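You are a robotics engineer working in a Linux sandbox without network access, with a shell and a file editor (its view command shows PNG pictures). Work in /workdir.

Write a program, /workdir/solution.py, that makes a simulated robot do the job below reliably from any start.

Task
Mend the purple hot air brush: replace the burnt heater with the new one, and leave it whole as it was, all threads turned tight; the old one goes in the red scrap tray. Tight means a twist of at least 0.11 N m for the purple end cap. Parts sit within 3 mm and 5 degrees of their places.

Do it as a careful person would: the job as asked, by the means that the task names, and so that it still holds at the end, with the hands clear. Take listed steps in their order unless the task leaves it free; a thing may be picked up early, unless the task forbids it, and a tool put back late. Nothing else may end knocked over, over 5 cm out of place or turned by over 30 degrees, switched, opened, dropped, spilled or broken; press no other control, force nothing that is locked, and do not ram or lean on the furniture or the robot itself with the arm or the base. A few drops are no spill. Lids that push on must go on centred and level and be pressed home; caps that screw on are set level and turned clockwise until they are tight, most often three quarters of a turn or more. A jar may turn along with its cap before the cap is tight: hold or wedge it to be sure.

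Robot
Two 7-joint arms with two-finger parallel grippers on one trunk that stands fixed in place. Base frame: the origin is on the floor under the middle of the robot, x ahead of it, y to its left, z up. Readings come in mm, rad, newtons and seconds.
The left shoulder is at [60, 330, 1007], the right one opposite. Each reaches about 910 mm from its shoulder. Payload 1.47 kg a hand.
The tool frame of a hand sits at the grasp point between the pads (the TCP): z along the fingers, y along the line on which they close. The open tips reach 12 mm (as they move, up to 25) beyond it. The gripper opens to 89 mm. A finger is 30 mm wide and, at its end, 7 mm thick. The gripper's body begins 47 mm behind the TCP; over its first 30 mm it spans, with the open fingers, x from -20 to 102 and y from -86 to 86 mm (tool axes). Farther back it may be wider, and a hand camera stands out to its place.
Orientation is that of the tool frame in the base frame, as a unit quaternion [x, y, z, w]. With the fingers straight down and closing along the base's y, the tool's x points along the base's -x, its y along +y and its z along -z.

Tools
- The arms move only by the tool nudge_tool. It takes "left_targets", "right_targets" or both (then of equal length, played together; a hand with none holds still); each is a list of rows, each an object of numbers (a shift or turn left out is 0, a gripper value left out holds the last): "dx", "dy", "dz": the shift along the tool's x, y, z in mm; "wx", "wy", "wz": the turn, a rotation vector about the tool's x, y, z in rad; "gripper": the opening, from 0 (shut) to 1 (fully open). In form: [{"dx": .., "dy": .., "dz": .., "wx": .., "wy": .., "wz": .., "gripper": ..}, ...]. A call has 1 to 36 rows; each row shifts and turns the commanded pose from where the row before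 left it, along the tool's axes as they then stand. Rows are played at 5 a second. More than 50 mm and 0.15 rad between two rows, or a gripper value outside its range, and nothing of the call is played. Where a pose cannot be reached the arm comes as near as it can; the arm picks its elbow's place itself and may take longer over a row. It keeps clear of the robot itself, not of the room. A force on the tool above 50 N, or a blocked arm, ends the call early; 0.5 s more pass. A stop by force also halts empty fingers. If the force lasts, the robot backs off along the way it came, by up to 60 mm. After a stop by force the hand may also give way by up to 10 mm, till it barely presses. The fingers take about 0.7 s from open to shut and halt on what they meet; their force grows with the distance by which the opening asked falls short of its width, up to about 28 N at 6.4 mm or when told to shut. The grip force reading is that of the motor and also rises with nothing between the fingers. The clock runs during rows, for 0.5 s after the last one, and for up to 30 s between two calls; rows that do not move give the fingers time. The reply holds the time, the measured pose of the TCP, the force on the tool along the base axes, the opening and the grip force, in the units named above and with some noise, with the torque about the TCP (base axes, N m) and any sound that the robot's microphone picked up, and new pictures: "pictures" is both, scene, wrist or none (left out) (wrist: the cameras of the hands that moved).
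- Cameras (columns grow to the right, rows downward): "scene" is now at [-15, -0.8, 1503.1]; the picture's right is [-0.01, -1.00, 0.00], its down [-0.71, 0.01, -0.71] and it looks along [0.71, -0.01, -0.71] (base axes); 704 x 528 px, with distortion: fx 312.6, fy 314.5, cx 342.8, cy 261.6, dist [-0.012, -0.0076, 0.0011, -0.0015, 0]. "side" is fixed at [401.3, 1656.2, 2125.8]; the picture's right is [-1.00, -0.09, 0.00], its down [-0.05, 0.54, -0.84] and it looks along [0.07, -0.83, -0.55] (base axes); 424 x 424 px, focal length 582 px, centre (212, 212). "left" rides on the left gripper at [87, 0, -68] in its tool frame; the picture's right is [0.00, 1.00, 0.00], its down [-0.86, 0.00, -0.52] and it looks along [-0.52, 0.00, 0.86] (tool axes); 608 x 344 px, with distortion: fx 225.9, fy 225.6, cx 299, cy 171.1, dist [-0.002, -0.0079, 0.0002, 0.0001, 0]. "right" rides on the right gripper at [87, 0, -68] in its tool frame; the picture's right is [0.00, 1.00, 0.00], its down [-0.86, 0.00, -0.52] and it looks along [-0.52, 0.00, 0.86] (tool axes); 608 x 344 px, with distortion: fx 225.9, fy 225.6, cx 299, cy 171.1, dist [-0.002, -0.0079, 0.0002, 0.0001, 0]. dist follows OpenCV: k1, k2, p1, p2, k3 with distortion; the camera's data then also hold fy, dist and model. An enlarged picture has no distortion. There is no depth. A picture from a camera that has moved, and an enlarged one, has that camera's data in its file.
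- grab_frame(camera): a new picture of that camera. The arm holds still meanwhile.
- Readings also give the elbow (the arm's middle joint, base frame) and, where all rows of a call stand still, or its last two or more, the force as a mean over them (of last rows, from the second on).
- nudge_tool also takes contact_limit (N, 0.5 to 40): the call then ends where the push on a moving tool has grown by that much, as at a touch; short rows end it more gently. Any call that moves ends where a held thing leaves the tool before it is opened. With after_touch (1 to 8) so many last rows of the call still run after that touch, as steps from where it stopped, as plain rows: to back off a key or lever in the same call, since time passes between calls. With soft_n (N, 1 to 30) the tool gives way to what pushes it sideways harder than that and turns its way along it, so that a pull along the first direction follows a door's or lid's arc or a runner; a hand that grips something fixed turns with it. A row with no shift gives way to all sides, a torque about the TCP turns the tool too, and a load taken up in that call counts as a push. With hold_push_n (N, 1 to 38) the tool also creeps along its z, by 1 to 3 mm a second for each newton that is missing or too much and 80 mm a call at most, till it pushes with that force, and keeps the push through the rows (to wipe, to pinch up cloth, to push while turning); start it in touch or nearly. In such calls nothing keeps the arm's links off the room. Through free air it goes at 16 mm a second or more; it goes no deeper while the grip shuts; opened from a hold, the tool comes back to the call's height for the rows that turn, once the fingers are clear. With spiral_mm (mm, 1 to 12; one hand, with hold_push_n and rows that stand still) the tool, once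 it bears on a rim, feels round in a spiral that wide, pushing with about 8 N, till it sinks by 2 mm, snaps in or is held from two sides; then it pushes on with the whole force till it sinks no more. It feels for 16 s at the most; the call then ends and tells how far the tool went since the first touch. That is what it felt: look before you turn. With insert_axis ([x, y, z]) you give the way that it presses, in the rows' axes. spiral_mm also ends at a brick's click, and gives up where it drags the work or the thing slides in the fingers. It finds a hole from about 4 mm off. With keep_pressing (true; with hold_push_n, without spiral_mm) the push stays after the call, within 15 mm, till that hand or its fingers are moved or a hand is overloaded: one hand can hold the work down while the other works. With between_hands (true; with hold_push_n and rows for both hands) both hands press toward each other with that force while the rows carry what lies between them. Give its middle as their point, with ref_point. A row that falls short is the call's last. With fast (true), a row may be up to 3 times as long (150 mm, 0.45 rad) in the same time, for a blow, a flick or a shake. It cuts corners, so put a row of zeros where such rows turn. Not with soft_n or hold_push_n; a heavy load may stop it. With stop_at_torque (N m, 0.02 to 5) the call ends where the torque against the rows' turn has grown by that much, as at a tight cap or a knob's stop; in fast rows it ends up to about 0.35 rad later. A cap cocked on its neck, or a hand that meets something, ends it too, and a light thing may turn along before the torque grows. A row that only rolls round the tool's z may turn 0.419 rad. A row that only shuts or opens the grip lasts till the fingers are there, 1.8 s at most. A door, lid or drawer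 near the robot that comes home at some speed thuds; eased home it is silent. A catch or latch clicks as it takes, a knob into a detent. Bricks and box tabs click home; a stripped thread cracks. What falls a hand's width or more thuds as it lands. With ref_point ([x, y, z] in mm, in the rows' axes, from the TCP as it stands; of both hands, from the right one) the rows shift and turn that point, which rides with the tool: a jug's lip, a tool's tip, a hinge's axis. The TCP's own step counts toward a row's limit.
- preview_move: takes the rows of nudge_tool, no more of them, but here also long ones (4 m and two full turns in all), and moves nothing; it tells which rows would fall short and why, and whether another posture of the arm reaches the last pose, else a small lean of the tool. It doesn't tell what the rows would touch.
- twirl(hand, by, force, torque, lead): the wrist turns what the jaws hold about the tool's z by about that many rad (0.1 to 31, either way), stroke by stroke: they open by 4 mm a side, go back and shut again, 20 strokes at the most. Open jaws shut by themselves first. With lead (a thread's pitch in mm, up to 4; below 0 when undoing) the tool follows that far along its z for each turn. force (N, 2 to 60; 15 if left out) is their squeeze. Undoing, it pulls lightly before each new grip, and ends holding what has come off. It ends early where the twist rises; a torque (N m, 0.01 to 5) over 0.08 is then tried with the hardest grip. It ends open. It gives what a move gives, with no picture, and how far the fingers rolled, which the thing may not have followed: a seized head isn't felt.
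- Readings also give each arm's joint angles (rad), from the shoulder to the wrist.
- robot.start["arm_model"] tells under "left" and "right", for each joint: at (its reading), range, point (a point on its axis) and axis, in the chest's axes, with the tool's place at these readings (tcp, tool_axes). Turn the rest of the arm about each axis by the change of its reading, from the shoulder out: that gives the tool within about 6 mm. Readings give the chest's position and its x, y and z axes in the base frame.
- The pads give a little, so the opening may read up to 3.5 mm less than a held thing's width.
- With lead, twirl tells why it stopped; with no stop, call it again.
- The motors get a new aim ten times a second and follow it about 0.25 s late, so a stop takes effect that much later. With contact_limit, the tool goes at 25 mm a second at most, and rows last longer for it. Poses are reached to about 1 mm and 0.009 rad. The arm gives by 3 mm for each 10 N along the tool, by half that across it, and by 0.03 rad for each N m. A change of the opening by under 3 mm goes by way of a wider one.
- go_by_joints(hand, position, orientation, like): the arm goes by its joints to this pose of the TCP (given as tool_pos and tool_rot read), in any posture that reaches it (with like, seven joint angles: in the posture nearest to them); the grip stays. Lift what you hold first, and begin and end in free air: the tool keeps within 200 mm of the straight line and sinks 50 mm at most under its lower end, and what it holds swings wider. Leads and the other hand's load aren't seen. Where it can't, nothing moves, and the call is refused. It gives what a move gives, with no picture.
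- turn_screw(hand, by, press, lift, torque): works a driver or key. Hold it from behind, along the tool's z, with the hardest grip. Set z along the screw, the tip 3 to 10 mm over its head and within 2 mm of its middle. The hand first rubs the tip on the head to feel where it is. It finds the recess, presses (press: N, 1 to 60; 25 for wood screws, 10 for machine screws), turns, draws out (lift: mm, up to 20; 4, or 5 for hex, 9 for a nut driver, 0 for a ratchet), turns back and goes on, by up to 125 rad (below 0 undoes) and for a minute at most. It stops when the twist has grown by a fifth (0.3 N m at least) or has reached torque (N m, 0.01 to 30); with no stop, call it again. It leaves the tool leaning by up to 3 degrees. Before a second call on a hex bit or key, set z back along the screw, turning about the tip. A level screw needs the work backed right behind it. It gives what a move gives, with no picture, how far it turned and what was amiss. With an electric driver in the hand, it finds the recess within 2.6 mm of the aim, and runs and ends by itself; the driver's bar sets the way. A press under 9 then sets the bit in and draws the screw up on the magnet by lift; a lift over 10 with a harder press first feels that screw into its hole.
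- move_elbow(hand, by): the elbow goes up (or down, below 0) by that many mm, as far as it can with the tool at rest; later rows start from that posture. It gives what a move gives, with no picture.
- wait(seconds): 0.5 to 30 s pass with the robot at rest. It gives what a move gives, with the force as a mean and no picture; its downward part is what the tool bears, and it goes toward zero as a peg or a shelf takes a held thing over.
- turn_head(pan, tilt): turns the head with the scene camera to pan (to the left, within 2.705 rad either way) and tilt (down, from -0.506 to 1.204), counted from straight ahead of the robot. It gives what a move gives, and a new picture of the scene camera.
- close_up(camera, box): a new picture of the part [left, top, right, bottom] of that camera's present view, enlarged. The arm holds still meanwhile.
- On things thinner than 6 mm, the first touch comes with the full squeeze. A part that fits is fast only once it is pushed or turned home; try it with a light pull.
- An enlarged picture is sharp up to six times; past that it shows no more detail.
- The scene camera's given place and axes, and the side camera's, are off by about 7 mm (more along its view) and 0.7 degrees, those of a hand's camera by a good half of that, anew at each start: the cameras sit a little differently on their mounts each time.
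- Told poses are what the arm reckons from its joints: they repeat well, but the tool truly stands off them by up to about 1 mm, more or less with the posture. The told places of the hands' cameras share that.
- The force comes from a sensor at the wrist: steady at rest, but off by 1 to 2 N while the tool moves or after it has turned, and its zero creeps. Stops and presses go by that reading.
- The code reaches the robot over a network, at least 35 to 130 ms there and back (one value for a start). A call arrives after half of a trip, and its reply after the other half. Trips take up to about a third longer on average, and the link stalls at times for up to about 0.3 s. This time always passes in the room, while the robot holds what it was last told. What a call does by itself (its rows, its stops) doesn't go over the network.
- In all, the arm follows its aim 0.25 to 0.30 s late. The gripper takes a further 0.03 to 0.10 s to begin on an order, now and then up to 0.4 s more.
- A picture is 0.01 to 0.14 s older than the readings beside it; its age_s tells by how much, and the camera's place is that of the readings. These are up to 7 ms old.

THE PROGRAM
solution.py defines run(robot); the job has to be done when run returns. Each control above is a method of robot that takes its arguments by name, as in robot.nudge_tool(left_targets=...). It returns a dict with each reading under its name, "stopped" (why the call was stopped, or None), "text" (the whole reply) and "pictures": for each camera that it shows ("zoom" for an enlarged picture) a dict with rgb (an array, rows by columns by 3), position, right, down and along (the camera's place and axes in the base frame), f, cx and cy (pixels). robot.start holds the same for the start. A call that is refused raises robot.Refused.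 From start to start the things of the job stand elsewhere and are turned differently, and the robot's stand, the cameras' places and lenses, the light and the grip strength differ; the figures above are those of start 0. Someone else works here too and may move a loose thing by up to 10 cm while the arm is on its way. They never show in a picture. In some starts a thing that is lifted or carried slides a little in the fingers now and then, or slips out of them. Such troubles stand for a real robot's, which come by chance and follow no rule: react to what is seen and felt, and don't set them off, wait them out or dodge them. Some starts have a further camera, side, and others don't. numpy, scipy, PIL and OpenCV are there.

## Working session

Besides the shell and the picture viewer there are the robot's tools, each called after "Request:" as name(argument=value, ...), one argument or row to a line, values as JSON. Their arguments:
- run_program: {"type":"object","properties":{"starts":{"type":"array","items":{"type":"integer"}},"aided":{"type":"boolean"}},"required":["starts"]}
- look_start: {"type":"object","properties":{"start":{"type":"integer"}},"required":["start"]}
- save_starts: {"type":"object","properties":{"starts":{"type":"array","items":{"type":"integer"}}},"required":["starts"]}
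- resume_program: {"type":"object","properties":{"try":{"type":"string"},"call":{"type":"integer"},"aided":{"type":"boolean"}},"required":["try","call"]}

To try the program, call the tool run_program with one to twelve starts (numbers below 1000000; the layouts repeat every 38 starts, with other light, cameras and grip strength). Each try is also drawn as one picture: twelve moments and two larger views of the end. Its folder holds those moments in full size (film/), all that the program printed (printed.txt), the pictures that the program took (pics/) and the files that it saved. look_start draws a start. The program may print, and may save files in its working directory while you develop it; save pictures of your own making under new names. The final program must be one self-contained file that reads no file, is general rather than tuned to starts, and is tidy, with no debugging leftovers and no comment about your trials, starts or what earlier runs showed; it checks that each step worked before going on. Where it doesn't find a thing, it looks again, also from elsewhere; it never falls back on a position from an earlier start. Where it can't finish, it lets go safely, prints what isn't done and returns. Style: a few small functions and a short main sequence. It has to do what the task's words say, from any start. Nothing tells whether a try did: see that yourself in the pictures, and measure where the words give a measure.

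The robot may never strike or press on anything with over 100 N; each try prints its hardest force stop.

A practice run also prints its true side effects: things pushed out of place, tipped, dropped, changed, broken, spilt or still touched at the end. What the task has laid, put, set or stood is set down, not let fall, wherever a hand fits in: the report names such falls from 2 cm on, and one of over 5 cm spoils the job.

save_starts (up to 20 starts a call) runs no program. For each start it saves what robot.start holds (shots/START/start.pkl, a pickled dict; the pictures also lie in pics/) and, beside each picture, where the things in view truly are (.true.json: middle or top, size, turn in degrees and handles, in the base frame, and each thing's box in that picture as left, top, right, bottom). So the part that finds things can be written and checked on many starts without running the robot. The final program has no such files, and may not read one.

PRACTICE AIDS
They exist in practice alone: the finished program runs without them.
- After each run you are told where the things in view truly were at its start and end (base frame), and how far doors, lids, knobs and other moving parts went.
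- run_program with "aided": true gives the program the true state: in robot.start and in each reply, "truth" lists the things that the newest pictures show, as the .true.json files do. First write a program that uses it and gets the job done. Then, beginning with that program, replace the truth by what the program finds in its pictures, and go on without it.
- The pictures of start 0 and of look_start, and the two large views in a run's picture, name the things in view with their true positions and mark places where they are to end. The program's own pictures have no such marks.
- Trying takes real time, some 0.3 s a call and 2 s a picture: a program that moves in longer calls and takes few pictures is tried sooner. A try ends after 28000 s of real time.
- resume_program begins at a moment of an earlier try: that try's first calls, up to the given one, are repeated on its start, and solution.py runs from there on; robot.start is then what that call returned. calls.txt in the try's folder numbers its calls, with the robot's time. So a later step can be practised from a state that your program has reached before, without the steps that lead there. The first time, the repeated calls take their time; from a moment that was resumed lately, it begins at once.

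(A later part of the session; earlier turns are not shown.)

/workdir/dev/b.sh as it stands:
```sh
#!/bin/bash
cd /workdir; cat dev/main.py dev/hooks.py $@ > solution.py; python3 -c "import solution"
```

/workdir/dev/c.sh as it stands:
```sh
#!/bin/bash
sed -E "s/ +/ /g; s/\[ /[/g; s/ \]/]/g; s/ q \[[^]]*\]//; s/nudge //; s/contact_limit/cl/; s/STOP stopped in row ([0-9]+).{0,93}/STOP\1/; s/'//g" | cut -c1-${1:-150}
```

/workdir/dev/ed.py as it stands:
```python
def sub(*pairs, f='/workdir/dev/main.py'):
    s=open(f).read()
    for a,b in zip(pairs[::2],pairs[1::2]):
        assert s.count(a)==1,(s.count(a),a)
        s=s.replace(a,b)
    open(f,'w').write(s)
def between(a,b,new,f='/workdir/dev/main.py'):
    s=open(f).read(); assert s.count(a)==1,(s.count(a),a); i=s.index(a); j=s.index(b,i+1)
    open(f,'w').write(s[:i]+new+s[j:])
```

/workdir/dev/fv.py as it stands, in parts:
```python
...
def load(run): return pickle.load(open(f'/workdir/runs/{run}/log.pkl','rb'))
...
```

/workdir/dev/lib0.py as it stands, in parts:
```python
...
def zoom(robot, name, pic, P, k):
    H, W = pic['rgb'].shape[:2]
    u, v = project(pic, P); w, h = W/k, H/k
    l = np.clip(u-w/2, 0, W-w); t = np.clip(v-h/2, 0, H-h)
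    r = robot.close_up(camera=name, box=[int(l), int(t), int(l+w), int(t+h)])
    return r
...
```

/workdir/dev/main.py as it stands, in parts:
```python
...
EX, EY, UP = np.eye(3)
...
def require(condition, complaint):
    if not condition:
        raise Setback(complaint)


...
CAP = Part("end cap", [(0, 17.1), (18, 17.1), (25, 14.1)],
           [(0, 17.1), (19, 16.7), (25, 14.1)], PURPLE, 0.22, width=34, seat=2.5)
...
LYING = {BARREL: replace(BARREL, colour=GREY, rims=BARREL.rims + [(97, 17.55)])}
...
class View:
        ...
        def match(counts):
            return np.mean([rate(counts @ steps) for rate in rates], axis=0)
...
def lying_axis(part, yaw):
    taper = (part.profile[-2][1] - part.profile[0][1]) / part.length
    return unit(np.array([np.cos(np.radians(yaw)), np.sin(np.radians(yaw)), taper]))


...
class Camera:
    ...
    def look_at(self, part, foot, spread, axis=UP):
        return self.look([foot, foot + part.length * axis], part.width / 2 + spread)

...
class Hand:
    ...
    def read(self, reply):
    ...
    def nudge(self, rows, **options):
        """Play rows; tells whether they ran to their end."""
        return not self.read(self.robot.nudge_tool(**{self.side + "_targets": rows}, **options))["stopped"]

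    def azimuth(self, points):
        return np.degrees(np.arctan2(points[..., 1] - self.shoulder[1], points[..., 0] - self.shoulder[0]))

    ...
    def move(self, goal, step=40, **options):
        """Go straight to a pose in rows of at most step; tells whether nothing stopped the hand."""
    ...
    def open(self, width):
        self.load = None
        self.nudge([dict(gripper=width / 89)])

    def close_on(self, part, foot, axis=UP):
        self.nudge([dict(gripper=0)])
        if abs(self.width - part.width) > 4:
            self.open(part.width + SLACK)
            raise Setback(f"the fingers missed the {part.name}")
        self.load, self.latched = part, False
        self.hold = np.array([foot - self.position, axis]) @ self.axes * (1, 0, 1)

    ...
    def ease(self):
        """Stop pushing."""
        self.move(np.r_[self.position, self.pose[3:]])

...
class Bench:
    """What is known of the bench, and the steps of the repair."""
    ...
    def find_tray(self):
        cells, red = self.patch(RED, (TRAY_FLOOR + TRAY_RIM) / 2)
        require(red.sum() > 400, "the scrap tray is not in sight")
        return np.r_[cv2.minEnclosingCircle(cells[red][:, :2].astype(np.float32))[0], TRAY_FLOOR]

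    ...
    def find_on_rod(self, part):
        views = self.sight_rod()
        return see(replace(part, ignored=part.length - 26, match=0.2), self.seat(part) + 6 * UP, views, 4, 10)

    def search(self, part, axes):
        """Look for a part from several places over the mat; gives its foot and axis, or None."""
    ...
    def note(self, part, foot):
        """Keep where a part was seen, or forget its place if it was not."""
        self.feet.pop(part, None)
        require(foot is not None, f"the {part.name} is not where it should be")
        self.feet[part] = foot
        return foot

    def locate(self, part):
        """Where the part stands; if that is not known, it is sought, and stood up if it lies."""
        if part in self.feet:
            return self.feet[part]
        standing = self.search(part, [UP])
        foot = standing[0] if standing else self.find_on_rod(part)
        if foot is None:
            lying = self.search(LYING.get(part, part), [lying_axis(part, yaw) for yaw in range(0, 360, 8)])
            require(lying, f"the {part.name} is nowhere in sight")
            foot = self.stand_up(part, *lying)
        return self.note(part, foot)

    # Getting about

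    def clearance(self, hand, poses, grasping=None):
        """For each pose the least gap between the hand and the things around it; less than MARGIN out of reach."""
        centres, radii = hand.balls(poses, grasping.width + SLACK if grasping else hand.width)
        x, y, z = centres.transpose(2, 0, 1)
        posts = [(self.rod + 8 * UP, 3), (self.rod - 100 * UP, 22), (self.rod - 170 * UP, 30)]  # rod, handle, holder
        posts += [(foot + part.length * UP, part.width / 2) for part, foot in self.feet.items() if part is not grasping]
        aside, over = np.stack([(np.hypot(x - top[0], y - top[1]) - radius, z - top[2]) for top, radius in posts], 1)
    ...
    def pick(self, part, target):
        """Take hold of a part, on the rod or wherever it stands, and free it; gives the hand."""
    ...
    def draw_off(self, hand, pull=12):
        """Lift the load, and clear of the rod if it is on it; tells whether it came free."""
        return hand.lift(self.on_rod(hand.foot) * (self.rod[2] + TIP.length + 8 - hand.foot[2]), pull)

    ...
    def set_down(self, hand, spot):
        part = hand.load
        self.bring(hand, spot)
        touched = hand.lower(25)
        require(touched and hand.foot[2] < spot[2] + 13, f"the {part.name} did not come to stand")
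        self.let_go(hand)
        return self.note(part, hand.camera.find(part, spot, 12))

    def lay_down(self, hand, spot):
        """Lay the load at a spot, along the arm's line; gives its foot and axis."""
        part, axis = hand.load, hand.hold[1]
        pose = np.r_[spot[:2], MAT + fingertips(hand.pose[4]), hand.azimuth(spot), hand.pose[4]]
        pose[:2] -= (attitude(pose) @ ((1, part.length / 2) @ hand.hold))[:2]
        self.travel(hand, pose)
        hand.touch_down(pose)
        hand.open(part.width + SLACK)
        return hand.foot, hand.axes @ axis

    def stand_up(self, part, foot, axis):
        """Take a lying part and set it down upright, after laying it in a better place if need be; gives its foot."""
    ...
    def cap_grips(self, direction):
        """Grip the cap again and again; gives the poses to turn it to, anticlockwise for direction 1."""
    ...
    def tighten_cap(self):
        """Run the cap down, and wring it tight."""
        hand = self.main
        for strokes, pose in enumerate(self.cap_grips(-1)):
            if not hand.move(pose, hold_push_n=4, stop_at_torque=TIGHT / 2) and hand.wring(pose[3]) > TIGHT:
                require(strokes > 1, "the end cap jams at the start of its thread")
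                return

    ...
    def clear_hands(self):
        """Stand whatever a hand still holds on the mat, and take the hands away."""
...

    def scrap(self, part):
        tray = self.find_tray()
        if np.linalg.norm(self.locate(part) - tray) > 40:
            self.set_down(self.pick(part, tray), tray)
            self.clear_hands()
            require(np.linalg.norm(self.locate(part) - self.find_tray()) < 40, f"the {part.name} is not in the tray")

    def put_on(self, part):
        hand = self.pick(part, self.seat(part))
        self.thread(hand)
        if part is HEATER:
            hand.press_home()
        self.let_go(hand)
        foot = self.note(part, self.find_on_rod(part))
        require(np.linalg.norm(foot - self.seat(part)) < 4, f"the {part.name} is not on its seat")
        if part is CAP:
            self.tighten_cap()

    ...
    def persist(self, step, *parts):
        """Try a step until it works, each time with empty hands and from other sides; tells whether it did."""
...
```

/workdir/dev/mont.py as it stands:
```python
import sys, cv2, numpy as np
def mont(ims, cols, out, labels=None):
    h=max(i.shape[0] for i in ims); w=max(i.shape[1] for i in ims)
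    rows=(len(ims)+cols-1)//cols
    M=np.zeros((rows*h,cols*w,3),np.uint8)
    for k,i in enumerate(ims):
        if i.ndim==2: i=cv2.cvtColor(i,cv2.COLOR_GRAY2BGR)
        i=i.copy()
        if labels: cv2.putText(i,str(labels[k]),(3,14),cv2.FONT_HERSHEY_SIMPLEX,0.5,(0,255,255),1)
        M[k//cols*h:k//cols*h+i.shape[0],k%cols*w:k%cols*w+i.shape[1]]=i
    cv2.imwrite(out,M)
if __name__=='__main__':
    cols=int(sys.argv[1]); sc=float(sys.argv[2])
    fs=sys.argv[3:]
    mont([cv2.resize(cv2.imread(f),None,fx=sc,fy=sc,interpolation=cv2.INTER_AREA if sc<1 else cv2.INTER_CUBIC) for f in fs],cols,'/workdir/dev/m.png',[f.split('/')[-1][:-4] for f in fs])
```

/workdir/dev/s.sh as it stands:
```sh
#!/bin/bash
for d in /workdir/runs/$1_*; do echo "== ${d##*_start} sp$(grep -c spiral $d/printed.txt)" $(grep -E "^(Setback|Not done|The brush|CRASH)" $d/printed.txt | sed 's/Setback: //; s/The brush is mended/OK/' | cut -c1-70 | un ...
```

Request:
run_program(
  starts=[228,231,230,232,234,237,240,242,243,245,247,233],
  aided=true,
)

```text
start 228: the program ran to its end; ended at 976 s after 503 calls; force stops 0; side effects: none; picture: runs/028_start228/film.png
truly, at the start (base frame, mm): bristle barrel middle [570.0, 90.0, 924.0], turned -90.0 degrees; new heater middle [644.0, 48.0, 800.0], turned 112.0 degrees; purple end cap middle [570.0, 90.0, 987.0], turned -90.0 degrees; scrap top [675.0, -130.0, 766.0], turned -90.0 degrees; purple brush handle middle [569.0, 90.0, 872.0], turned -90.0 degrees
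truly, at the end (base frame, mm): mica sleeve middle [633.0, 188.0, 800.0], turned -104.0 degrees; air diffuser middle [708.0, 169.0, 769.0], turned -126.0 degrees; bristle barrel middle [605.0, 265.0, 812.0], turned -89.0 degrees; new heater middle [676.0, 14.0, 806.0], turned 48.0 degrees; purple end cap middle [532.0, 317.0, 774.0], turned 45.0 degrees; burnt heater middle [675.0, -132.0, 804.0], turned 165.0 degrees; scrap top [675.0, -130.0, 766.0], turned -90.0 degrees

start 231: the program ran to its end; ended at 691 s after 396 calls; force stops 0; side effects: none; picture: runs/028_start231/film.png
truly, at the start (base frame, mm): bristle barrel middle [620.0, 40.0, 924.0], turned -90.0 degrees; new heater middle [604.0, -32.0, 800.0], turned -106.0 degrees; purple end cap middle [620.0, 40.0, 987.0], turned -90.0 degrees; scrap top [725.0, -180.0, 766.0], turned -90.0 degrees
truly, at the end (base frame, mm): mica sleeve middle [620.0, 40.0, 920.0], turned -90.0 degrees; air diffuser middle [619.0, 40.0, 966.0], turned -90.0 degrees; bristle barrel middle [636.0, 92.0, 786.0], turned 86.0 degrees; new heater middle [604.0, -32.0, 800.0], turned -106.0 degrees; purple end cap middle [579.0, 244.0, 774.0], turned 45.0 degrees; burnt heater middle [620.0, 40.0, 916.0], turned -90.0 degrees; scrap top [725.0, -180.0, 766.0], turned -90.0 degrees

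start 230: the program ran to its end; ended at 822 s after 452 calls; force stops 0; side effects: none; picture: runs/028_start230/film.png
truly, at the start (base frame, mm): bristle barrel middle [620.0, 90.0, 924.0], turned -90.0 degrees; new heater middle [570.0, 8.0, 800.0], turned -144.0 degrees; purple end cap middle [620.0, 90.0, 987.0], turned -90.0 degrees; scrap top [671.0, -98.0, 766.0], turned -7.0 degrees
truly, at the end (base frame, mm): bristle barrel middle [621.0, 87.0, 931.0], turned -90.0 degrees; new heater middle [621.0, 88.0, 919.0], turned -143.0 degrees; purple end cap middle [621.0, 87.0, 993.0], turned 22.0 degrees; burnt heater middle [675.0, -102.0, 804.0], turned -165.0 degrees; scrap top [671.0, -98.0, 766.0], turned -7.0 degrees; brush leaflet middle [655.0, -496.0, 883.0], turned -85.0 degrees

start 232: the program ran to its end; ended at 964 s after 548 calls; force stops 0; side effects: none; picture: runs/028_start232/film.png
truly, at the start (base frame, mm): bristle barrel middle [620.0, 140.0, 924.0], turned -90.0 degrees; new heater middle [588.0, -36.0, 800.0], turned -5.0 degrees; purple end cap middle [620.0, 140.0, 987.0], turned -90.0 degrees; scrap top [725.0, -80.0, 766.0], turned -90.0 degrees
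truly, at the end (base frame, mm): mica sleeve middle [571.0, 234.0, 800.0], turned -90.0 degrees; air diffuser middle [699.0, 371.0, 769.0], turned -50.0 degrees; bristle barrel middle [662.0, 299.0, 812.0], turned -90.0 degrees; new heater middle [693.0, 195.0, 773.0], turned 56.0 degrees; purple end cap middle [579.0, 331.0, 774.0], turned 44.0 degrees; burnt heater middle [728.0, -85.0, 804.0], turned 175.0 degrees; scrap top [725.0, -80.0, 766.0], turned -90.0 degrees; brush leaflet middle [661.0, -460.0, 883.0], turned -80.0 degrees

start 234: the program ran to its end; ended at 1222 s after 651 calls; force stops 0; side effects: none; picture: runs/028_start234/film.png
truly, at the start (base frame, mm): bristle barrel middle [570.0, 40.0, 924.0], turned -90.0 degrees; new heater middle [595.0, -29.0, 800.0], turned -136.0 degrees; purple end cap middle [570.0, 40.0, 987.0], turned -90.0 degrees; scrap top [580.0, -184.0, 766.0], turned 160.0 degrees
truly, at the end (base frame, mm): bristle barrel middle [568.0, 39.0, 931.0], turned 140.0 degrees; new heater middle [569.0, 39.0, 919.0], turned 145.0 degrees; purple end cap middle [568.0, 39.0, 993.0], turned 26.0 degrees; burnt heater middle [586.0, -179.0, 804.0], turned -170.0 degrees; scrap top [580.0, -184.0, 766.0], turned 160.0 degrees; brush leaflet middle [636.0, -503.0, 883.0], turned -87.0 degrees

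start 237: the program ran to its end; ended at 862 s after 467 calls; force stops 0; side effects: none; picture: runs/028_start237/film.png
truly, at the start (base frame, mm): bristle barrel middle [570.0, 140.0, 924.0], turned -90.0 degrees; new heater middle [579.0, -75.0, 800.0], turned -23.0 degrees; purple end cap middle [570.0, 140.0, 987.0], turned -90.0 degrees; scrap top [675.0, -80.0, 766.0], turned -90.0 degrees
truly, at the end (base frame, mm): bristle barrel middle [569.0, 140.0, 931.0], turned -113.0 degrees; new heater middle [569.0, 140.0, 919.0], turned -23.0 degrees; purple end cap middle [569.0, 140.0, 993.0], turned 19.0 degrees; burnt heater middle [671.0, -82.0, 804.0], turned 170.0 degrees; scrap top [675.0, -80.0, 766.0], turned -90.0 degrees; brush leaflet middle [656.0, -392.0, 883.0], turned -92.0 degrees

start 240: the program ran to its end; ended at 1053 s after 537 calls; force stops 0; side effects: none; picture: runs/028_start240/film.png
truly, at the start (base frame, mm): bristle barrel middle [620.0, 190.0, 924.0], turned -90.0 degrees; new heater middle [546.0, -1.0, 800.0], turned 136.0 degrees; purple end cap middle [620.0, 190.0, 987.0], turned -90.0 degrees; scrap top [665.0, 10.0, 766.0], turned -140.0 degrees
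truly, at the end (base frame, mm): mica sleeve middle [620.0, 190.0, 922.0], turned -90.0 degrees; air diffuser middle [620.0, 190.0, 968.0], turned -90.0 degrees; bristle barrel middle [663.0, 414.0, 786.0], turned -81.0 degrees; new heater middle [546.0, -1.0, 800.0], turned 136.0 degrees; purple end cap middle [584.0, 373.0, 774.0], turned 45.0 degrees; scrap top [665.0, 10.0, 766.0], turned -140.0 degrees

start 242: the program ran to its end; ended at 1260 s after 659 calls; force stops 0; side effects: none; picture: runs/028_start242/film.png
truly, at the start (base frame, mm): bristle barrel middle [520.0, 40.0, 924.0], turned -90.0 degrees; new heater middle [515.0, -35.0, 800.0], turned -158.0 degrees; purple end cap middle [520.0, 40.0, 987.0], turned -90.0 degrees; scrap top [625.0, -180.0, 766.0], turned -90.0 degrees; purple brush handle middle [519.0, 40.0, 872.0], turned -90.0 degrees
truly, at the end (base frame, mm): bristle barrel middle [520.0, 40.0, 931.0], turned -93.0 degrees; new heater middle [520.0, 40.0, 919.0], turned -166.0 degrees; purple end cap middle [521.0, 40.0, 993.0], turned 20.0 degrees; burnt heater middle [626.0, -184.0, 804.0], turned -175.0 degrees; scrap top [625.0, -180.0, 766.0], turned -90.0 degrees; brush leaflet middle [578.0, -563.0, 883.0], turned -83.0 degrees

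start 243: the program ran to its end; ended at 837 s after 454 calls; force stops 0; side effects: none; picture: runs/028_start243/film.png
truly, at the start (base frame, mm): bristle barrel middle [670.0, 140.0, 924.0], turned -90.0 degrees; new heater middle [597.0, 107.0, 800.0], turned 95.0 degrees; purple end cap middle [670.0, 140.0, 987.0], turned -90.0 degrees; scrap top [726.0, -54.0, 766.0], turned 159.0 degrees
truly, at the end (base frame, mm): bristle barrel middle [669.0, 140.0, 931.0], turned -90.0 degrees; new heater middle [670.0, 140.0, 919.0], turned 54.0 degrees; purple end cap middle [670.0, 140.0, 993.0], turned 24.0 degrees; burnt heater middle [725.0, -46.0, 804.0], turned -165.0 degrees; scrap top [726.0, -54.0, 766.0], turned 159.0 degrees

start 245: the program ran to its end; ended at 1015 s after 540 calls; force stops 0; side effects: none; picture: runs/028_start245/film.png
truly, at the start (base frame, mm): bristle barrel middle [620.0, 140.0, 924.0], turned -90.0 degrees; new heater middle [676.0, 143.0, 800.0], turned -58.0 degrees; purple end cap middle [620.0, 140.0, 987.0], turned -90.0 degrees; scrap top [623.0, -61.0, 766.0], turned -79.0 degrees
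truly, at the end (base frame, mm): bristle barrel middle [619.0, 142.0, 931.0], turned -64.0 degrees; new heater middle [619.0, 141.0, 919.0], turned -114.0 degrees; purple end cap middle [619.0, 142.0, 994.0], turned 24.0 degrees; burnt heater middle [622.0, -69.0, 804.0], turned 165.0 degrees; scrap top [623.0, -61.0, 766.0], turned -79.0 degrees

start 247: the program ran to its end; ended at 794 s after 452 calls; force stops 0; side effects: none; picture: runs/028_start247/film.png
truly, at the start (base frame, mm): bristle barrel middle [620.0, 140.0, 924.0], turned -90.0 degrees; new heater middle [680.0, 79.0, 800.0], turned -32.0 degrees; purple end cap middle [620.0, 140.0, 987.0], turned -90.0 degrees; scrap top [725.0, -80.0, 766.0], turned -90.0 degrees
truly, at the end (base frame, mm): bristle barrel middle [620.0, 140.0, 931.0], turned -71.0 degrees; new heater middle [621.0, 140.0, 919.0], turned -126.0 degrees; purple end cap middle [621.0, 140.0, 993.0], turned 22.0 degrees; burnt heater middle [730.0, -85.0, 804.0], turned 175.0 degrees; scrap top [725.0, -80.0, 766.0], turned -90.0 degrees; brush leaflet middle [671.0, -458.0, 883.0], turned -100.0 degrees

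start 233: the program ran to its end; ended at 757 s after 400 calls; force stops 0; side effects: none; picture: runs/028_start233/film.png
truly, at the start (base frame, mm): bristle barrel middle [570.0, 140.0, 924.0], turned -90.0 degrees; new heater middle [619.0, 209.0, 800.0], turned -84.0 degrees; purple end cap middle [570.0, 140.0, 987.0], turned -90.0 degrees; scrap top [602.0, -42.0, 766.0], turned -155.0 degrees
truly, at the end (base frame, mm): mica sleeve middle [570.0, 140.0, 920.0], turned -90.0 degrees; air diffuser middle [569.0, 140.0, 965.0], turned -90.0 degrees; bristle barrel middle [682.0, 116.0, 787.0], turned -141.0 degrees; new heater middle [619.0, 209.0, 800.0], turned -84.0 degrees; purple end cap middle [532.0, 327.0, 774.0], turned 45.0 degrees; scrap top [602.0, -42.0, 766.0], turned -155.0 degrees; brush leaflet middle [618.0, -410.0, 883.0], turned -75.0 degrees
```

```bash
cd /workdir && dev/s.sh 028; for d in runs/028_*; do echo ${d: -3} $(grep -h "r choose_right\|r wring" $d/printed.txt | sed -E 's/array//g; s/ r choose_righting//; s/(0\.[0-9]{2})[0-9]+/\1/; s/\.[0-9 ]?([],])/\1/g; s/[()]//g' | dev/c.sh 100); done
```

```text
== 228 sp0 X new heater.|2 the new heater is nowhere in sight.|the new heater does not lie where it seemed to.|3 the new heater is nowhere in sight.|the new heater does not lie where it seemed to.|Not done: put on the new heater; put on the mica sleeve; put on the ai|
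== 230 sp0 X new heater.|OK.|
== 231 sp0 X bristle barrel.|2 no hand can get at the lying bristle barrel.|the bristle barrel does not lie where it seemed to.|2 no hand can get at the lying bristle barrel.|the bristle barrel does not lie where it seemed to.|no hand can get at the lying bristle barrel.|Not done: take off the bristle barrel; take off the air diffuser; take|
== 232 sp0 X new heater.|3 the fingers missed the new heater.|the new heater does not lie where it seemed to.|the fingers missed the new heater.|2 no hand can get at the lying new heater.|Not done: put on the new heater; put on the mica sleeve; put on the ai|
== 233 sp0 X bristle barrel.|the bristle barrel does not lie where it seemed to.|2 no hand can get at the lying bristle barrel.|the bristle barrel does not lie where it seemed to.|2 no hand can get at the lying bristle barrel.|the bristle barrel does not lie where it seemed to.|Not done: take off the bristle barrel; take off the air diffuser; take|
== 234 sp0 X bristle barrel.|3 the left hand was stopped on its way.|there is no clear way for the hand.|OK.|
== 237 sp0 X bristle barrel.|OK.|
== 240 sp0 X bristle barrel.|2 there is no clear way for the hand.|the bristle barrel cannot be stood up.|the left hand was stopped on its way.|2 the bristle barrel cannot be stood up.|there is no room for the hand.|Not done: take off the bristle barrel; take off the air diffuser; take|
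== 242 sp0 X new heater.|the fingers missed the new heater.|the new heater slipped out of the fingers.|the air diffuser slipped out of the fingers.|the left hand was stopped on its way.|OK.|
== 243 sp0 X new heater.|OK.|
== 245 sp1 X bristle barrel.|the bristle barrel cannot be stood up.|OK.|
== 247 sp0 the bristle barrel slipped out of the fingers.|X mica sleeve.|OK.|
228
230 r wring 0.0 r wring 0.23
231
232 left, [709, 181, 793, -40, 20], [577, -90, 762], False left, [709, 181, 792, -40, 20], [577, -90, 762], False left, [707, 180, 792, -42, 20], [578, -90, 762], False left, [707, 181, 792, -42, 20], [577, -90, 762], False
233
234 left, [641, 346, 789, -21, 55], [611, 214, 762], True left, [641, 346, 788, -22, 0], [611, 214, 762], False left, [641, 346, 791, -22, 20], [611, 214, 762], False left, [688, 327, 791, -21, 20], [608, 210, 762], False left, [581, 215, 789, -13, 55], [608, 210, 762], True right, [581, 215, 791, 167, -30], [664, -93, 762], True r wring 0.23
237 left, [614, 327, 791, -15, 55], [615, 264, 762], True r wring 0.01 r wring 0.29
240 left, [569, 242, 791, -2, 20], [664, 329, 762], False left, [638, 329, 790, -0, 55], [664, 329, 762], True left, [638, 329, 787, -0, 0], [660, 417, 762], False left, [634, 413, 789, 7, 55], [660, 417, 762], True left, [634, 413, 788, 7, 0], [665, 329, 762], False left, [689, 328, 787, -0, 0], [665, 329, 762], False left, [638, 329, 791, -0, -20], [661, 413, 762], False left, [661, 401, 787, -113, 0], [744, 385, 762], False left, [713, 383, 791, 5, 20], [744, 385, 762], False left, [724, 384, 791, 5, 20], [665, 329, 762], False left, [690, 329, 791, -0, 20], [665, 329, 762], False left, [641, 330, 791, 0, 20], [661, 413, 762], False left, [687, 417, 791, 8, -20], [661, 413, 762], True
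242 right, [585, -30, 788, 5, 0], [478, -193, 762], False right, [618, -27, 791, 4, 20], [477, -193, 762], False right, [592, -29, 792, 4, 20], [478, -192, 762], False left, [490, -189, 791, 17, -20], [466, 199, 762], True r wring 0.01 r wring 0.27
243 r wring 0.0 r wring 0.26
245 left, [679, 244, 789, -28, 0], [657, 363, 762], False left, [683, 364, 789, 2, 0], [657, 363, 762], False left, [682, 358, 792, 2, -20], [657, 295, 762], True r wring 0.26
247 r wring 0.16 r wring 0.26
```

```bash
cd /workdir && ls pics runs/00[1-3]_*/pics | head -60; ls runs/00[1-3]_*/ | head -40
```

```text
pics:

runs/002_start0/pics:
000_left.json
000_left.png
000_right.json
000_right.png
000_scene.json
000_scene.png
000_side.json
000_side.png
001_zoom.json
001_zoom.png
002_right.json
002_right.png
002_scene.json
002_scene.png
003_zoom.json
003_zoom.png
004_zoom.json
004_zoom.png
005_zoom.json
005_zoom.png
006_zoom.json
006_zoom.png
007_zoom.json
007_zoom.png

runs/003_start0/pics:
000_left.json
000_left.png
000_right.json
000_right.png
000_scene.json
000_scene.png
000_side.json
000_side.png
011_right.json
011_right.png
011_scene.json
011_scene.png
012_zoom.json
012_zoom.png
013_zoom.json
013_zoom.png
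015_zoom.json
015_zoom.png
020_right.json
020_right.png
020_scene.json
020_scene.png
021_zoom.json
021_zoom.png
022_zoom.json
022_zoom.png
023_zoom.json
023_zoom.png
runs/002_start0/:
calls.txt
film
film.png
pics
printed.txt
solution.py

runs/003_start0/:
calls.txt
film
film.png
pics
printed.txt
solution.py
```

```bash
cd /workdir && python3 - <<'E'
import sys,glob,cv2; sys.path.insert(0,'dev')
from mont import mont
fs=sorted(glob.glob('runs/002_start0/pics/*zoom.png'))
mont([cv2.resize(cv2.imread(f),(608,400)) for f in fs],2,'dev/m.png',[f[-12:] for f in fs])
E
```

```text
(no output)
```

View /workdir/dev/m.png

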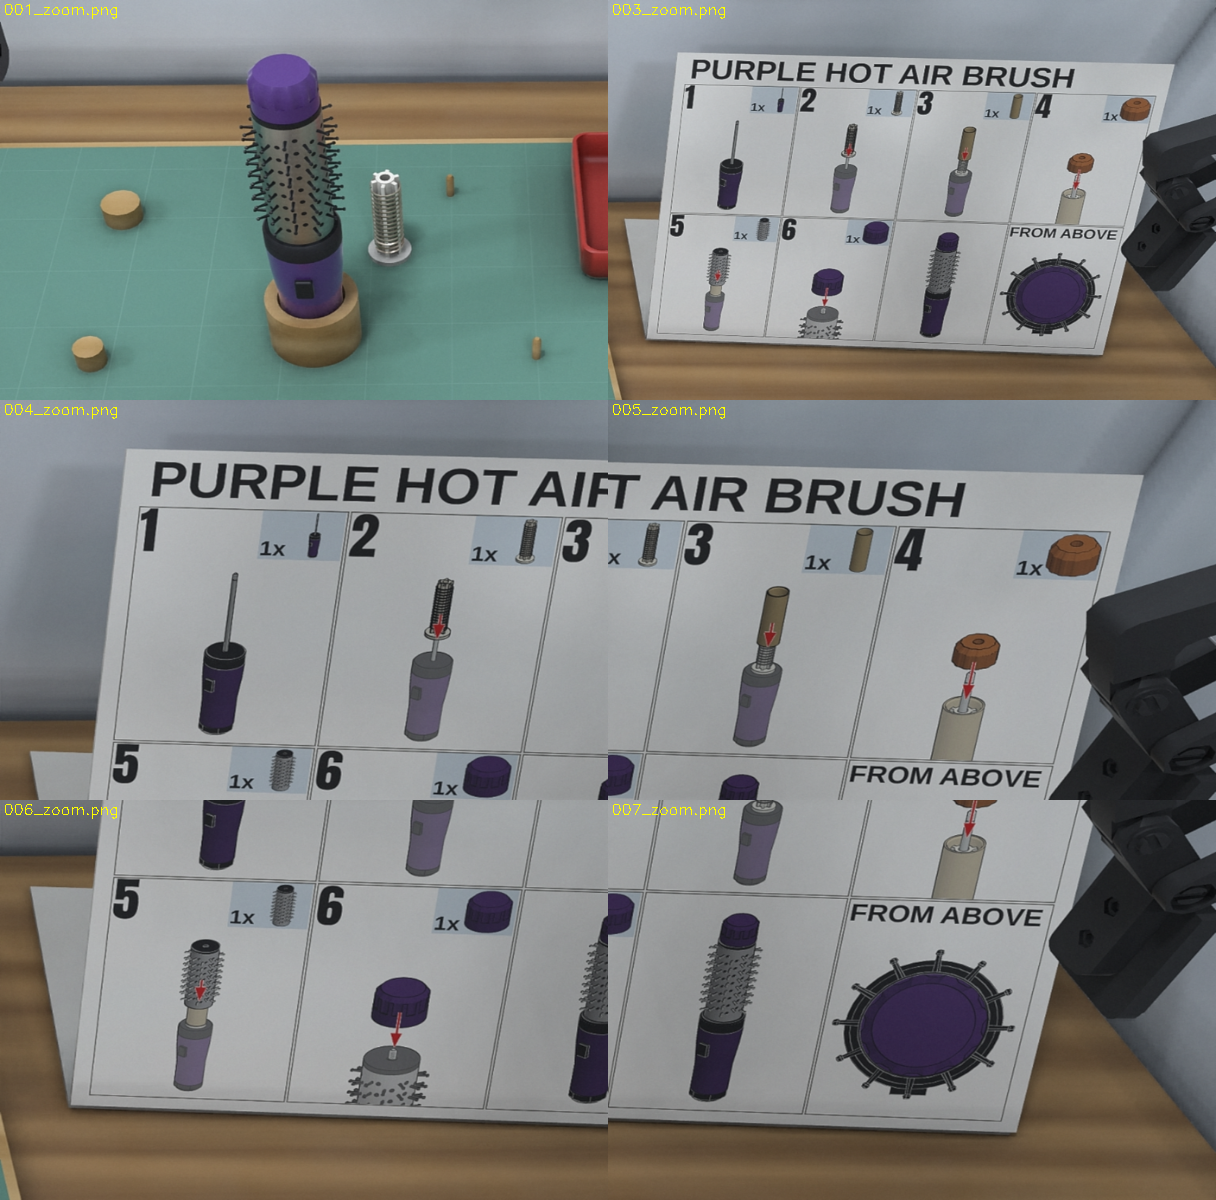

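```bash
cd /workdir && python3 - <<'E'
import pickle,re
for run in ('028_start243','028_start231','028_start240'):
    log=pickle.load(open(f'runs/{run}/log.pkl','rb'))
    out=[];last=None
    for p in log['pics']:
        t=p['truth'].get('purple brush handle')
        if t and (t['centre'][2],t['tilt'])!=last: last=(t['centre'][2],t['tilt']); out.append(f"{p['t']:.0f}s:{t['centre'][2]:.0f}/{t['tilt']}")
    print(run,' '.join(out))
    print('  tip',' '.join(f"{log['pics'][f['ids'][0]]['t']:.0f}s:{f['out'][0][2]:.1f}" for f in log['fits'] if f['part'].startswith('rod') and f['out'][2]>.28))
    print('  ',' '.join(f"{float(a):.0f}:{b[:6]}" for a,b in re.findall(r"^S\[(.*?)\] (take_off|scrap|put_on|tight)",open(f'runs/{run}/printed.txt').read(),re.M)))
print(t or [p['truth'].get('purple brush handle') for p in log['pics'] if 'purple brush handle' in p['truth']][:1])
E
awk '/unscrew_cap/{f=1} f{print} /set_down/{if(f)exit}' runs/028_start243/printed.txt | dev/c.sh 130 | head -40
```

```text
028_start243 14s:872/0 88s:873/0 99s:874/0 122s:875/0 153s:876/0 348s:877/1 360s:877/0 662s:878/0 798s:878/1 817s:879/0
  tip 164s:975.2 212s:978.1 258s:977.7 310s:977.8 379s:978.1 437s:977.4 494s:978.4 511s:979.0 564s:978.8 578s:979.0 621s:979.7 636s:979.4 684s:979.8 698s:978.4
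   68:take_o 159:take_o 207:take_o 252:take_o 303:scrap 374:put_on 428:put_on 506:put_on 574:put_on 631:put_on 694:put_on 745:tight
028_start231 14s:872/0 90s:873/0 102s:874/0 125s:875/0 146s:876/0
  tip 167s:977.3 224s:977.0 292s:976.7 364s:976.3 426s:976.5 499s:977.2 572s:977.0 636s:977.8
   72:take_o 162:take_o 208:take_o 277:take_o 348:take_o 410:take_o 484:take_o 556:take_o 619:take_o
028_start240 14s:872/0 87s:873/0 99s:874/0 123s:875/0 143s:876/0 528s:877/0 804s:878/0
  tip 164s:976.3 221s:977.0 326s:976.8 446s:977.3 584s:978.4 665s:977.7 817s:977.8 960s:979.3
   70:take_o 160:take_o 207:take_o 311:take_o 427:take_o 570:take_o 650:take_o 798:take_o 945:take_o
{'name': 'purple brush handle', 'centre': [619.0, 190.0, 878.0], 'size': [43.0, 45.0, 220.0], 'yaw': -90.0, 'tilt': 0, 'foot_top_z': [768.0, 988.0]}
S[68.2] unscrew_cap []
 m[69.6] l n1 [320.3 429.9 1120. 0.1 9.8] F [-0.3 0. 0.] Tz 0.0 w 50.2 
 m[72.8] l n12 [670.2 142.4 1046. -16.9 10.] F [0.2 -0.3 -0.1] Tz 0.0 w 50.2 
 m[73.6] l n1 [669.6 142.2 1049.6 -17.4 10.] F [-0.1 0.1 0.2] Tz 0.0 w 50.2 
 m[76.6] l n11 {cl: 6} [670. 141.8 1008.3 -17.2 -0.2] F [-0.3 -0.1 0.5] Tz 0.0 w 50.2 
 f12 end cap l[18] k3 [670.3 140.9 974.2] d [0.5 -0.4 -2.3] lean 0.0 s 0.55 err [0.3 0.9 -0.3] tilt 0 yaw -90.0
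 m[78.8] l n7 {fast: True} [670. 141.8 1004.5 -152.5 -0.2] F [0.3 0.3 -0.9] Tz 0.02 w 50.2 
 m[80.8] l n1 [669.7 141.8 1004.7 -152.5 -0.3] F [2. -1.8 -0.8] Tz 0.02 w 33.8 
 m[84.2] l n14 {fast: True} [669.9 142.5 1005.8 118.2 -0.3] F [0.5 -0.8 2.5] Tz 0.0 w 33.8 
 m[86.3] l n10 {cl: 6} [669.8 142.6 1006. 117.7 -0.3] F [-0.5 -0.4 -1.7] Tz 0.03 w 33.8 STOP8i 
 r lift False
 m[87.5] l n1 [669.8 142.6 1006.1 117.7 -0.3] F [-0.1 0. -0.1] Tz 0.0 w 50.2 
 f13 end cap l[19] k3 [668.7 143.2 975.7] d [-1. 2. 1.5] lean 0.0 s 0.53 err [-0.3 2.2 0.2] tilt 0 yaw -180.0
 m[91.1] l n14 {fast: True} [669.3 140.7 1006.5 -152.3 -0.1] F [0.1 -0.2 -0.3] Tz 0.0 w 50.2 
 m[92.4] l n1 [669.2 141.4 1006.7 -152.1 -0.1] F [0.1 1.5 1.5] Tz -0.01 w 33.8 
 m[95.8] l n14 {fast: True} [669.5 140.6 1007.9 118. -0.2] F [2. -1.1 2.2] Tz 0.03 w 33.8 
 m[98.0] l n10 {cl: 6} [670. 141. 1008.2 117.9 0.1] F [-0.4 0.3 -1.7] Tz 0.0 w 33.8 STOP8i 
 r lift False
 m[99.1] l n1 [669. 140.9 1008.3 117.9 0.1] F [0. 0. -0.2] Tz 0.0 w 50.2 
 f14 end cap l[20] k3 [669.7 141. 976.7] d [-0. -0.3 1.] lean 0.0 s 0.50 err [-0.3 2. 0.2] tilt 0 yaw 90.0
 m[102.6] l n14 {fast: True} [669.5 141.2 1006.4 -152.3 0.4] F [0. 0.1 -0.3] Tz 0.0 w 50.2 
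 m[103.6] l n1 [669.3 140.3 1006.6 -152.5 0.3] F [0. -0.6 -0.3] Tz 0.0 w 33.8 
 m[107.0] l n14 {fast: True} [669.6 141. 1007.9 118.2 0.2] F [-0.3 1.5 1.8] Tz 0.02 w 33.8 
 m[109.0] l n10 {cl: 6} [669.7 140.8 1008.1 117.9 0.3] F [-0.3 0.7 -1.3] Tz -0.01 w 33.8 STOP7i 
 r lift False
 m[110.0] l n1 [669.7 140.8 1008.2 117.9 0.3] F [0. 0.1 0.] Tz 0.0 w 50.2 
 f15 end cap l[21] k3 [669.8 140.7 977.9] d [0. -0.6 1.2] lean 0.0 s 0.49 err [-0.2 1.7 -0.6] tilt 0 yaw 0.0
 m[113.8] l n14 {fast: True} [669.1 140.6 1008.2 -152.3 -0.] F [-0.1 0.1 -0.4] Tz 0.01 w 50.2 
 m[115.0] l n1 [669.3 140.3 1008.4 -152.3 0.1] F [0.3 -1.4 0.2] Tz -0.01 w 33.8 
 m[118.4] l n14 {fast: True} [669. 141.1 1009. 118.3 -0.1] F [-0.1 1.3 3.5] Tz -0.01 w 33.8 
 m[120.6] l n10 {cl: 6} [669.3 140.9 1009.3 118. -0.2] F [-0.2 0.3 -1.6] Tz 0.01 w 33.8 STOP8i 
 r lift False
 m[121.6] l n1 [669.3 140.9 1009.4 118. -0.1] F [-0.1 0.1 0.] Tz 0.0 w 50.2 
 f16 end cap l[22] k3 [669.4 140.3 979.] d [-0.3 -1. 1.1] lean 0.0 s 0.50 err [-0.6 1.3 -0.5] tilt 0 yaw -90.0
 m[125.1] l n14 {fast: True} [669.5 141.1 1008.8 -152.6 0.5] F [0.2 0.2 -0.7] Tz 0.01 w 50.2 
 m[126.4] l n1 [669.5 140.7 1009.2 -152.5 0.5] F [0.6 -0.6 0.4] Tz 0.0 w 33.8 
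 m[129.8] l n14 {fast: True} [669.7 141.1 1010.3 118. 0.1] F [-0.5 0.1 2.6] Tz -0.01 w 33.8 
 m[132.4] l n10 {cl: 6} [669. 140.9 1017.8 117.7 -0.] F [0.2 0.1 -0.2] Tz 0.0 w 33.8 
 m[133.2] l n1 {cl: 6} [669.2 141.2 1019.6 117.7 0.2] F [0. -0.1 -0.3] Tz 0.0 w 33.8 
 r lift True
```

```bash
cd /workdir && cat > dev/x6.py <<'E'

def _run(robot):
    b = Bench(robot); b.persist(b.survey); hand = b.main
    def show(tag):
        t = b.head.look_at(CAP, b.rod - 100 * UP, 150).picture['truth']
        print('T', tag, NOW[0], {k: v['centre'] for k, v in t.items() if k.startswith('purple')})
    for n, pose in enumerate(b.cap_grips(1)):
        hand.move(pose, fast=True); b.draw_off(hand, 6); show('pull')
        if n == 2: break
    b.tighten_cap(); show('tight')
    hand.close_on(CAP, hand.foot)
    for f in (8, 8, 15, 15, 22):
        hand.nudge([{}] * 15, hold_push_n=f); show(f)
    hand.aim = hand.unloaded, hand.axes; hand.ease(); hand.open(50); show('open')
    robot.wait(seconds=30); show('wait')
E
dev/b.sh dev/x6.py
```

```text
(no output)
```

Request:
run_program(
  starts=[243,228],
  aided=true,
)

```text
start 243: the program ran to its end; ended at 223 s after 114 calls; force stops 0; side effects: none; picture: runs/029_start243/film.png
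truly, at the start (base frame, mm): bristle barrel middle [670.0, 140.0, 924.0], turned -90.0 degrees; new heater middle [597.0, 107.0, 800.0], turned 95.0 degrees; purple end cap middle [670.0, 140.0, 987.0], turned -90.0 degrees; scrap top [726.0, -54.0, 766.0], turned 159.0 degrees
truly, at the end (base frame, mm): bristle barrel middle [671.0, 140.0, 929.0], turned -91.0 degrees; new heater middle [597.0, 107.0, 800.0], turned 95.0 degrees; purple end cap middle [671.0, 140.0, 991.0], turned -104.0 degrees; scrap top [726.0, -54.0, 766.0], turned 159.0 degrees; purple brush handle middle [669.0, 140.0, 877.0], turned -91.0 degrees; brush repair board middle [720.0, 140.0, 777.0], turned -90.0 degrees; red scrap tray middle [726.0, -54.0, 777.0], turned 159.0 degrees

start 228: the program ran to its end; ended at 216 s after 113 calls; force stops 0; side effects: none; picture: runs/029_start228/film.png
truly, at the start (base frame, mm): bristle barrel middle [570.0, 90.0, 924.0], turned -90.0 degrees; new heater middle [644.0, 48.0, 800.0], turned 112.0 degrees; purple end cap middle [570.0, 90.0, 987.0], turned -90.0 degrees; scrap top [675.0, -130.0, 766.0], turned -90.0 degrees; purple brush handle middle [569.0, 90.0, 872.0], turned -90.0 degrees
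truly, at the end (base frame, mm): bristle barrel middle [571.0, 88.0, 929.0], turned -90.0 degrees; new heater middle [644.0, 48.0, 800.0], turned 112.0 degrees; purple end cap middle [572.0, 88.0, 991.0], turned -103.0 degrees; scrap top [675.0, -130.0, 766.0], turned -90.0 degrees; purple brush handle middle [570.0, 89.0, 877.0], turned -90.0 degrees; brush repair board middle [620.0, 90.0, 777.0], turned -90.0 degrees; red scrap tray middle [675.0, -130.0, 777.0], turned -90.0 degrees
```

```bash
cd /workdir && for d in runs/029_*; do grep "^T\|CRASH\|Error\|n15 \|wring" $d/printed.txt | dev/c.sh 140; done
```

```text
 m[38.5] r n15 [569.6 90.1 1045.4 39.7 34.5] F [-1.8 -1.3 -0.5] Tz -0.02 w 80.0 
T pull 73.3 {purple end cap: [570.0, 91.0, 988.0], purple brush handle: [569.0, 90.0, 873.0]}
T pull 84.5 {purple end cap: [570.0, 89.0, 989.0], purple brush handle: [569.0, 90.0, 874.0]}
T pull 96.0 {purple end cap: [570.0, 90.0, 991.0], purple brush handle: [569.0, 90.0, 874.0]}
T tight 163.9 {purple end cap: [570.0, 89.0, 991.0], purple brush handle: [569.0, 90.0, 877.0]}
 m[169.1] l n15 {hold_push_n: 8} [570.6 88.2 1009.3 96.8 -0.2] F [-1.1 -1. 8.5] Tz 0.0 w 34.5 
T 8 169.1 {purple end cap: [571.0, 89.0, 991.0], purple brush handle: [569.0, 89.0, 877.0]}
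 m[172.8] l n15 {hold_push_n: 8} [570.5 88.1 1009.2 96.9 -0.2] F [-0.5 -0.5 6.8] Tz 0.01 w 34.5 
T 8 172.8 {purple end cap: [571.0, 88.0, 991.0], purple brush handle: [569.0, 89.0, 877.0]}
 m[176.5] l n15 {hold_push_n: 15} [572.1 87.6 1008.9 96.9 -0.5] F [-0.8 -0.8 14.9] Tz 0.01 w 34.5 
T 15 176.5 {purple end cap: [572.0, 88.0, 991.0], purple brush handle: [570.0, 89.0, 877.0]}
 m[180.1] l n15 {hold_push_n: 15} [572.2 87.6 1008.8 96.8 -0.5] F [-0.7 -0.9 14.8] Tz 0.01 w 34.5 
T 15 180.1 {purple end cap: [572.0, 88.0, 991.0], purple brush handle: [570.0, 89.0, 877.0]}
 m[183.8] l n15 {hold_push_n: 22} [572.8 86.7 1002.6 96.8 -0.8] F [-1.4 -0.9 21.4] Tz 0.0 w 34.5 
T 22 183.8 {purple end cap: [573.0, 87.0, 991.0], purple brush handle: [570.0, 89.0, 877.0]}
T open 185.7 {purple end cap: [572.0, 88.0, 991.0], purple brush handle: [570.0, 89.0, 877.0]}
T wait 216.3 {purple end cap: [572.0, 88.0, 991.0], purple brush handle: [570.0, 89.0, 877.0]}
T pull 74.8 {purple end cap: [669.0, 141.0, 988.0], purple brush handle: [669.0, 140.0, 873.0]}
T pull 86.6 {purple end cap: [670.0, 140.0, 989.0], purple brush handle: [669.0, 140.0, 874.0]}
T pull 98.0 {purple end cap: [670.0, 140.0, 991.0], purple brush handle: [669.0, 140.0, 874.0]}
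T tight 169.3 {purple end cap: [670.0, 141.0, 991.0], purple brush handle: [669.0, 140.0, 877.0]}
 m[174.6] l n15 {hold_push_n: 8} [670.1 142.9 1008.3 99.1 -0.2] F [-0.5 0.2 8.6] Tz 0.04 w 33.8 
T 8 174.6 {purple end cap: [670.0, 141.0, 991.0], purple brush handle: [669.0, 140.0, 877.0]}
 m[178.3] l n15 {hold_push_n: 8} [670.1 142.7 1008.3 99.1 -0.2] F [-0.7 0.2 8.7] Tz 0.03 w 33.8 
T 8 178.3 {purple end cap: [670.0, 141.0, 991.0], purple brush handle: [669.0, 140.0, 877.0]}
 m[182.1] l n15 {hold_push_n: 15} [670.9 142.6 1008.1 99.1 -0.5] F [-0.2 -0.5 13.7] Tz 0.06 w 33.8 
T 15 182.1 {purple end cap: [671.0, 140.0, 991.0], purple brush handle: [669.0, 140.0, 877.0]}
 m[185.8] l n15 {hold_push_n: 15} [671. 142.1 1008.2 99.1 -0.4] F [-0.3 0.4 15.2] Tz 0.03 w 33.8 
T 15 185.8 {purple end cap: [671.0, 140.0, 991.0], purple brush handle: [669.0, 140.0, 877.0]}
 m[189.5] l n15 {hold_push_n: 22} [671.7 142.5 1003.1 99.1 -0.7] F [-1.2 0. 22.] Tz 0.05 w 34.6 
T 22 189.5 {purple end cap: [672.0, 140.0, 991.0], purple brush handle: [670.0, 140.0, 877.0]}
T open 191.8 {purple end cap: [671.0, 140.0, 991.0], purple brush handle: [669.0, 140.0, 877.0]}
T wait 222.5 {purple end cap: [671.0, 140.0, 991.0], purple brush handle: [669.0, 140.0, 877.0]}
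```

```bash
cd /workdir && python3 - <<'E'
import re,glob,numpy as np,collections,json
R=collections.defaultdict(list)
for d in sorted(glob.glob('runs/02[0-8]_*')):
    for l in open(d+'/printed.txt'):
        m=re.match(r" f\d+ (.+?) [lr]\[\d+, \d+\] k3 \[(.*?)\] d .* s ([\d.]+) (?:err \[(.*?)\])?",l)
        if m and not m[1].startswith('rod'):
            there=bool(m[4]) and np.linalg.norm(np.array(m[4].split(),float))<15
            R[m[1],bool(there)].append(float(m[3]))
for k in sorted(R):
    v=np.sort(R[k]); print(k,len(v),v[:5],np.median(v),v[-4:])
import pickle
log=pickle.load(open('runs/029_start228/log.pkl','rb')); print(log['pics'][-1]['truth']['red scrap tray'],log['pics'][-1]['truth']['scrap'])
E
```

```text
('air diffuser', True) 96 [0.35 0.36 0.36 0.37 0.37] 0.42 [0.46 0.46 0.46 0.47]
('bristle barrel', False) 63 [0.11 0.12 0.12 0.12 0.12] 0.15 [0.19 0.19 0.19 0.19]
('bristle barrel', True) 92 [0.48 0.48 0.48 0.48 0.49] 0.53 [0.56 0.57 0.57 0.58]
('end cap', True) 97 [0.39 0.39 0.4  0.4  0.4 ] 0.45 [0.48 0.48 0.49 0.49]
('mica sleeve', False) 16 [0.11 0.12 0.13 0.13 0.13] 0.14 [0.17 0.18 0.19 0.21]
('mica sleeve', True) 102 [0.39 0.39 0.45 0.45 0.45] 0.53 [0.6  0.61 0.61 0.62]
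('new heater', False) 76 [0.07 0.08 0.09 0.09 0.09] 0.12 [0.18 0.18 0.19 0.19]
('new heater', True) 101 [0.26 0.26 0.27 0.28 0.29] 0.36 [0.42 0.43 0.43 0.44]
{'name': 'red scrap tray', 'centre': [675.0, -130.0, 777.0], 'size': [120.0, 120.0, 30.0], 'yaw': -90.0, 'tilt': 0, 'foot_top_z': [762.0, 792.0]} {'name': 'scrap', 'top': [675.0, -130.0, 766.0], 'size': [114.0, 114.0], 'yaw': -90.0}
```

```bash
cd /workdir && python3 - <<'E'
import sys; sys.path.insert(0,'dev')
from ed import *
between('    def locate(self','    # Getting about','''    def seek(self, part):
        """The part's foot and axis; unless they are known, it is sought standing, then on the rod, then lying."""
        if part in self.feet:
            return self.feet[part], UP
        standing = self.search(part, [UP])
        foot = standing[0] if standing else self.find_on_rod(part)
        if foot is not None:
            return self.note(part, foot), UP
        lying = self.search(LYING.get(part, part), [lying_axis(part, yaw) for yaw in range(0, 360, 8)])
        require(lying, f"the {part.name} is nowhere in sight")
        return lying

    def locate(self, part):
        """Where the part stands; if it lies, it is stood up first."""
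        foot, axis = self.seek(part)
        return foot if axis is UP else self.stand_up(part, foot, axis)

    def in_tray(self, part):
        foot, axis = self.seek(part)
        self.clear_hands()
        return np.linalg.norm((foot + part.length / 2 * axis - self.find_tray())[:2]) < 55

''')
between('    def scrap(self','    def put_on(','''    def scrap(self, part):
        if not self.in_tray(part):
            tray = self.find_tray()
            self.set_down(self.pick(part, tray), tray)
            require(self.in_tray(part), f"the {part.name} is not in the tray")

''')
sub('match=0.2)','match=0.22)','hand.azimuth(spot), hand.pose[4]]','hand.azimuth(spot) + self.turn, hand.pose[4]]',
'''"""Lay the load at a spot, along the arm's line; gives its foot and axis."""''','''"""Lay the load at a spot, along the preferred heading; gives its foot and axis."""''')
E
awk 'length>120' dev/main.py; cp dev/main.py solution.py; cp dev/main.py dev/main_v5.py; python3 -c "import solution"; python3 -m pyflakes solution.py 2>&1 | head; wc -l solution.py
```

```text
python3.13: No module named pyflakes
1026 solution.py
```

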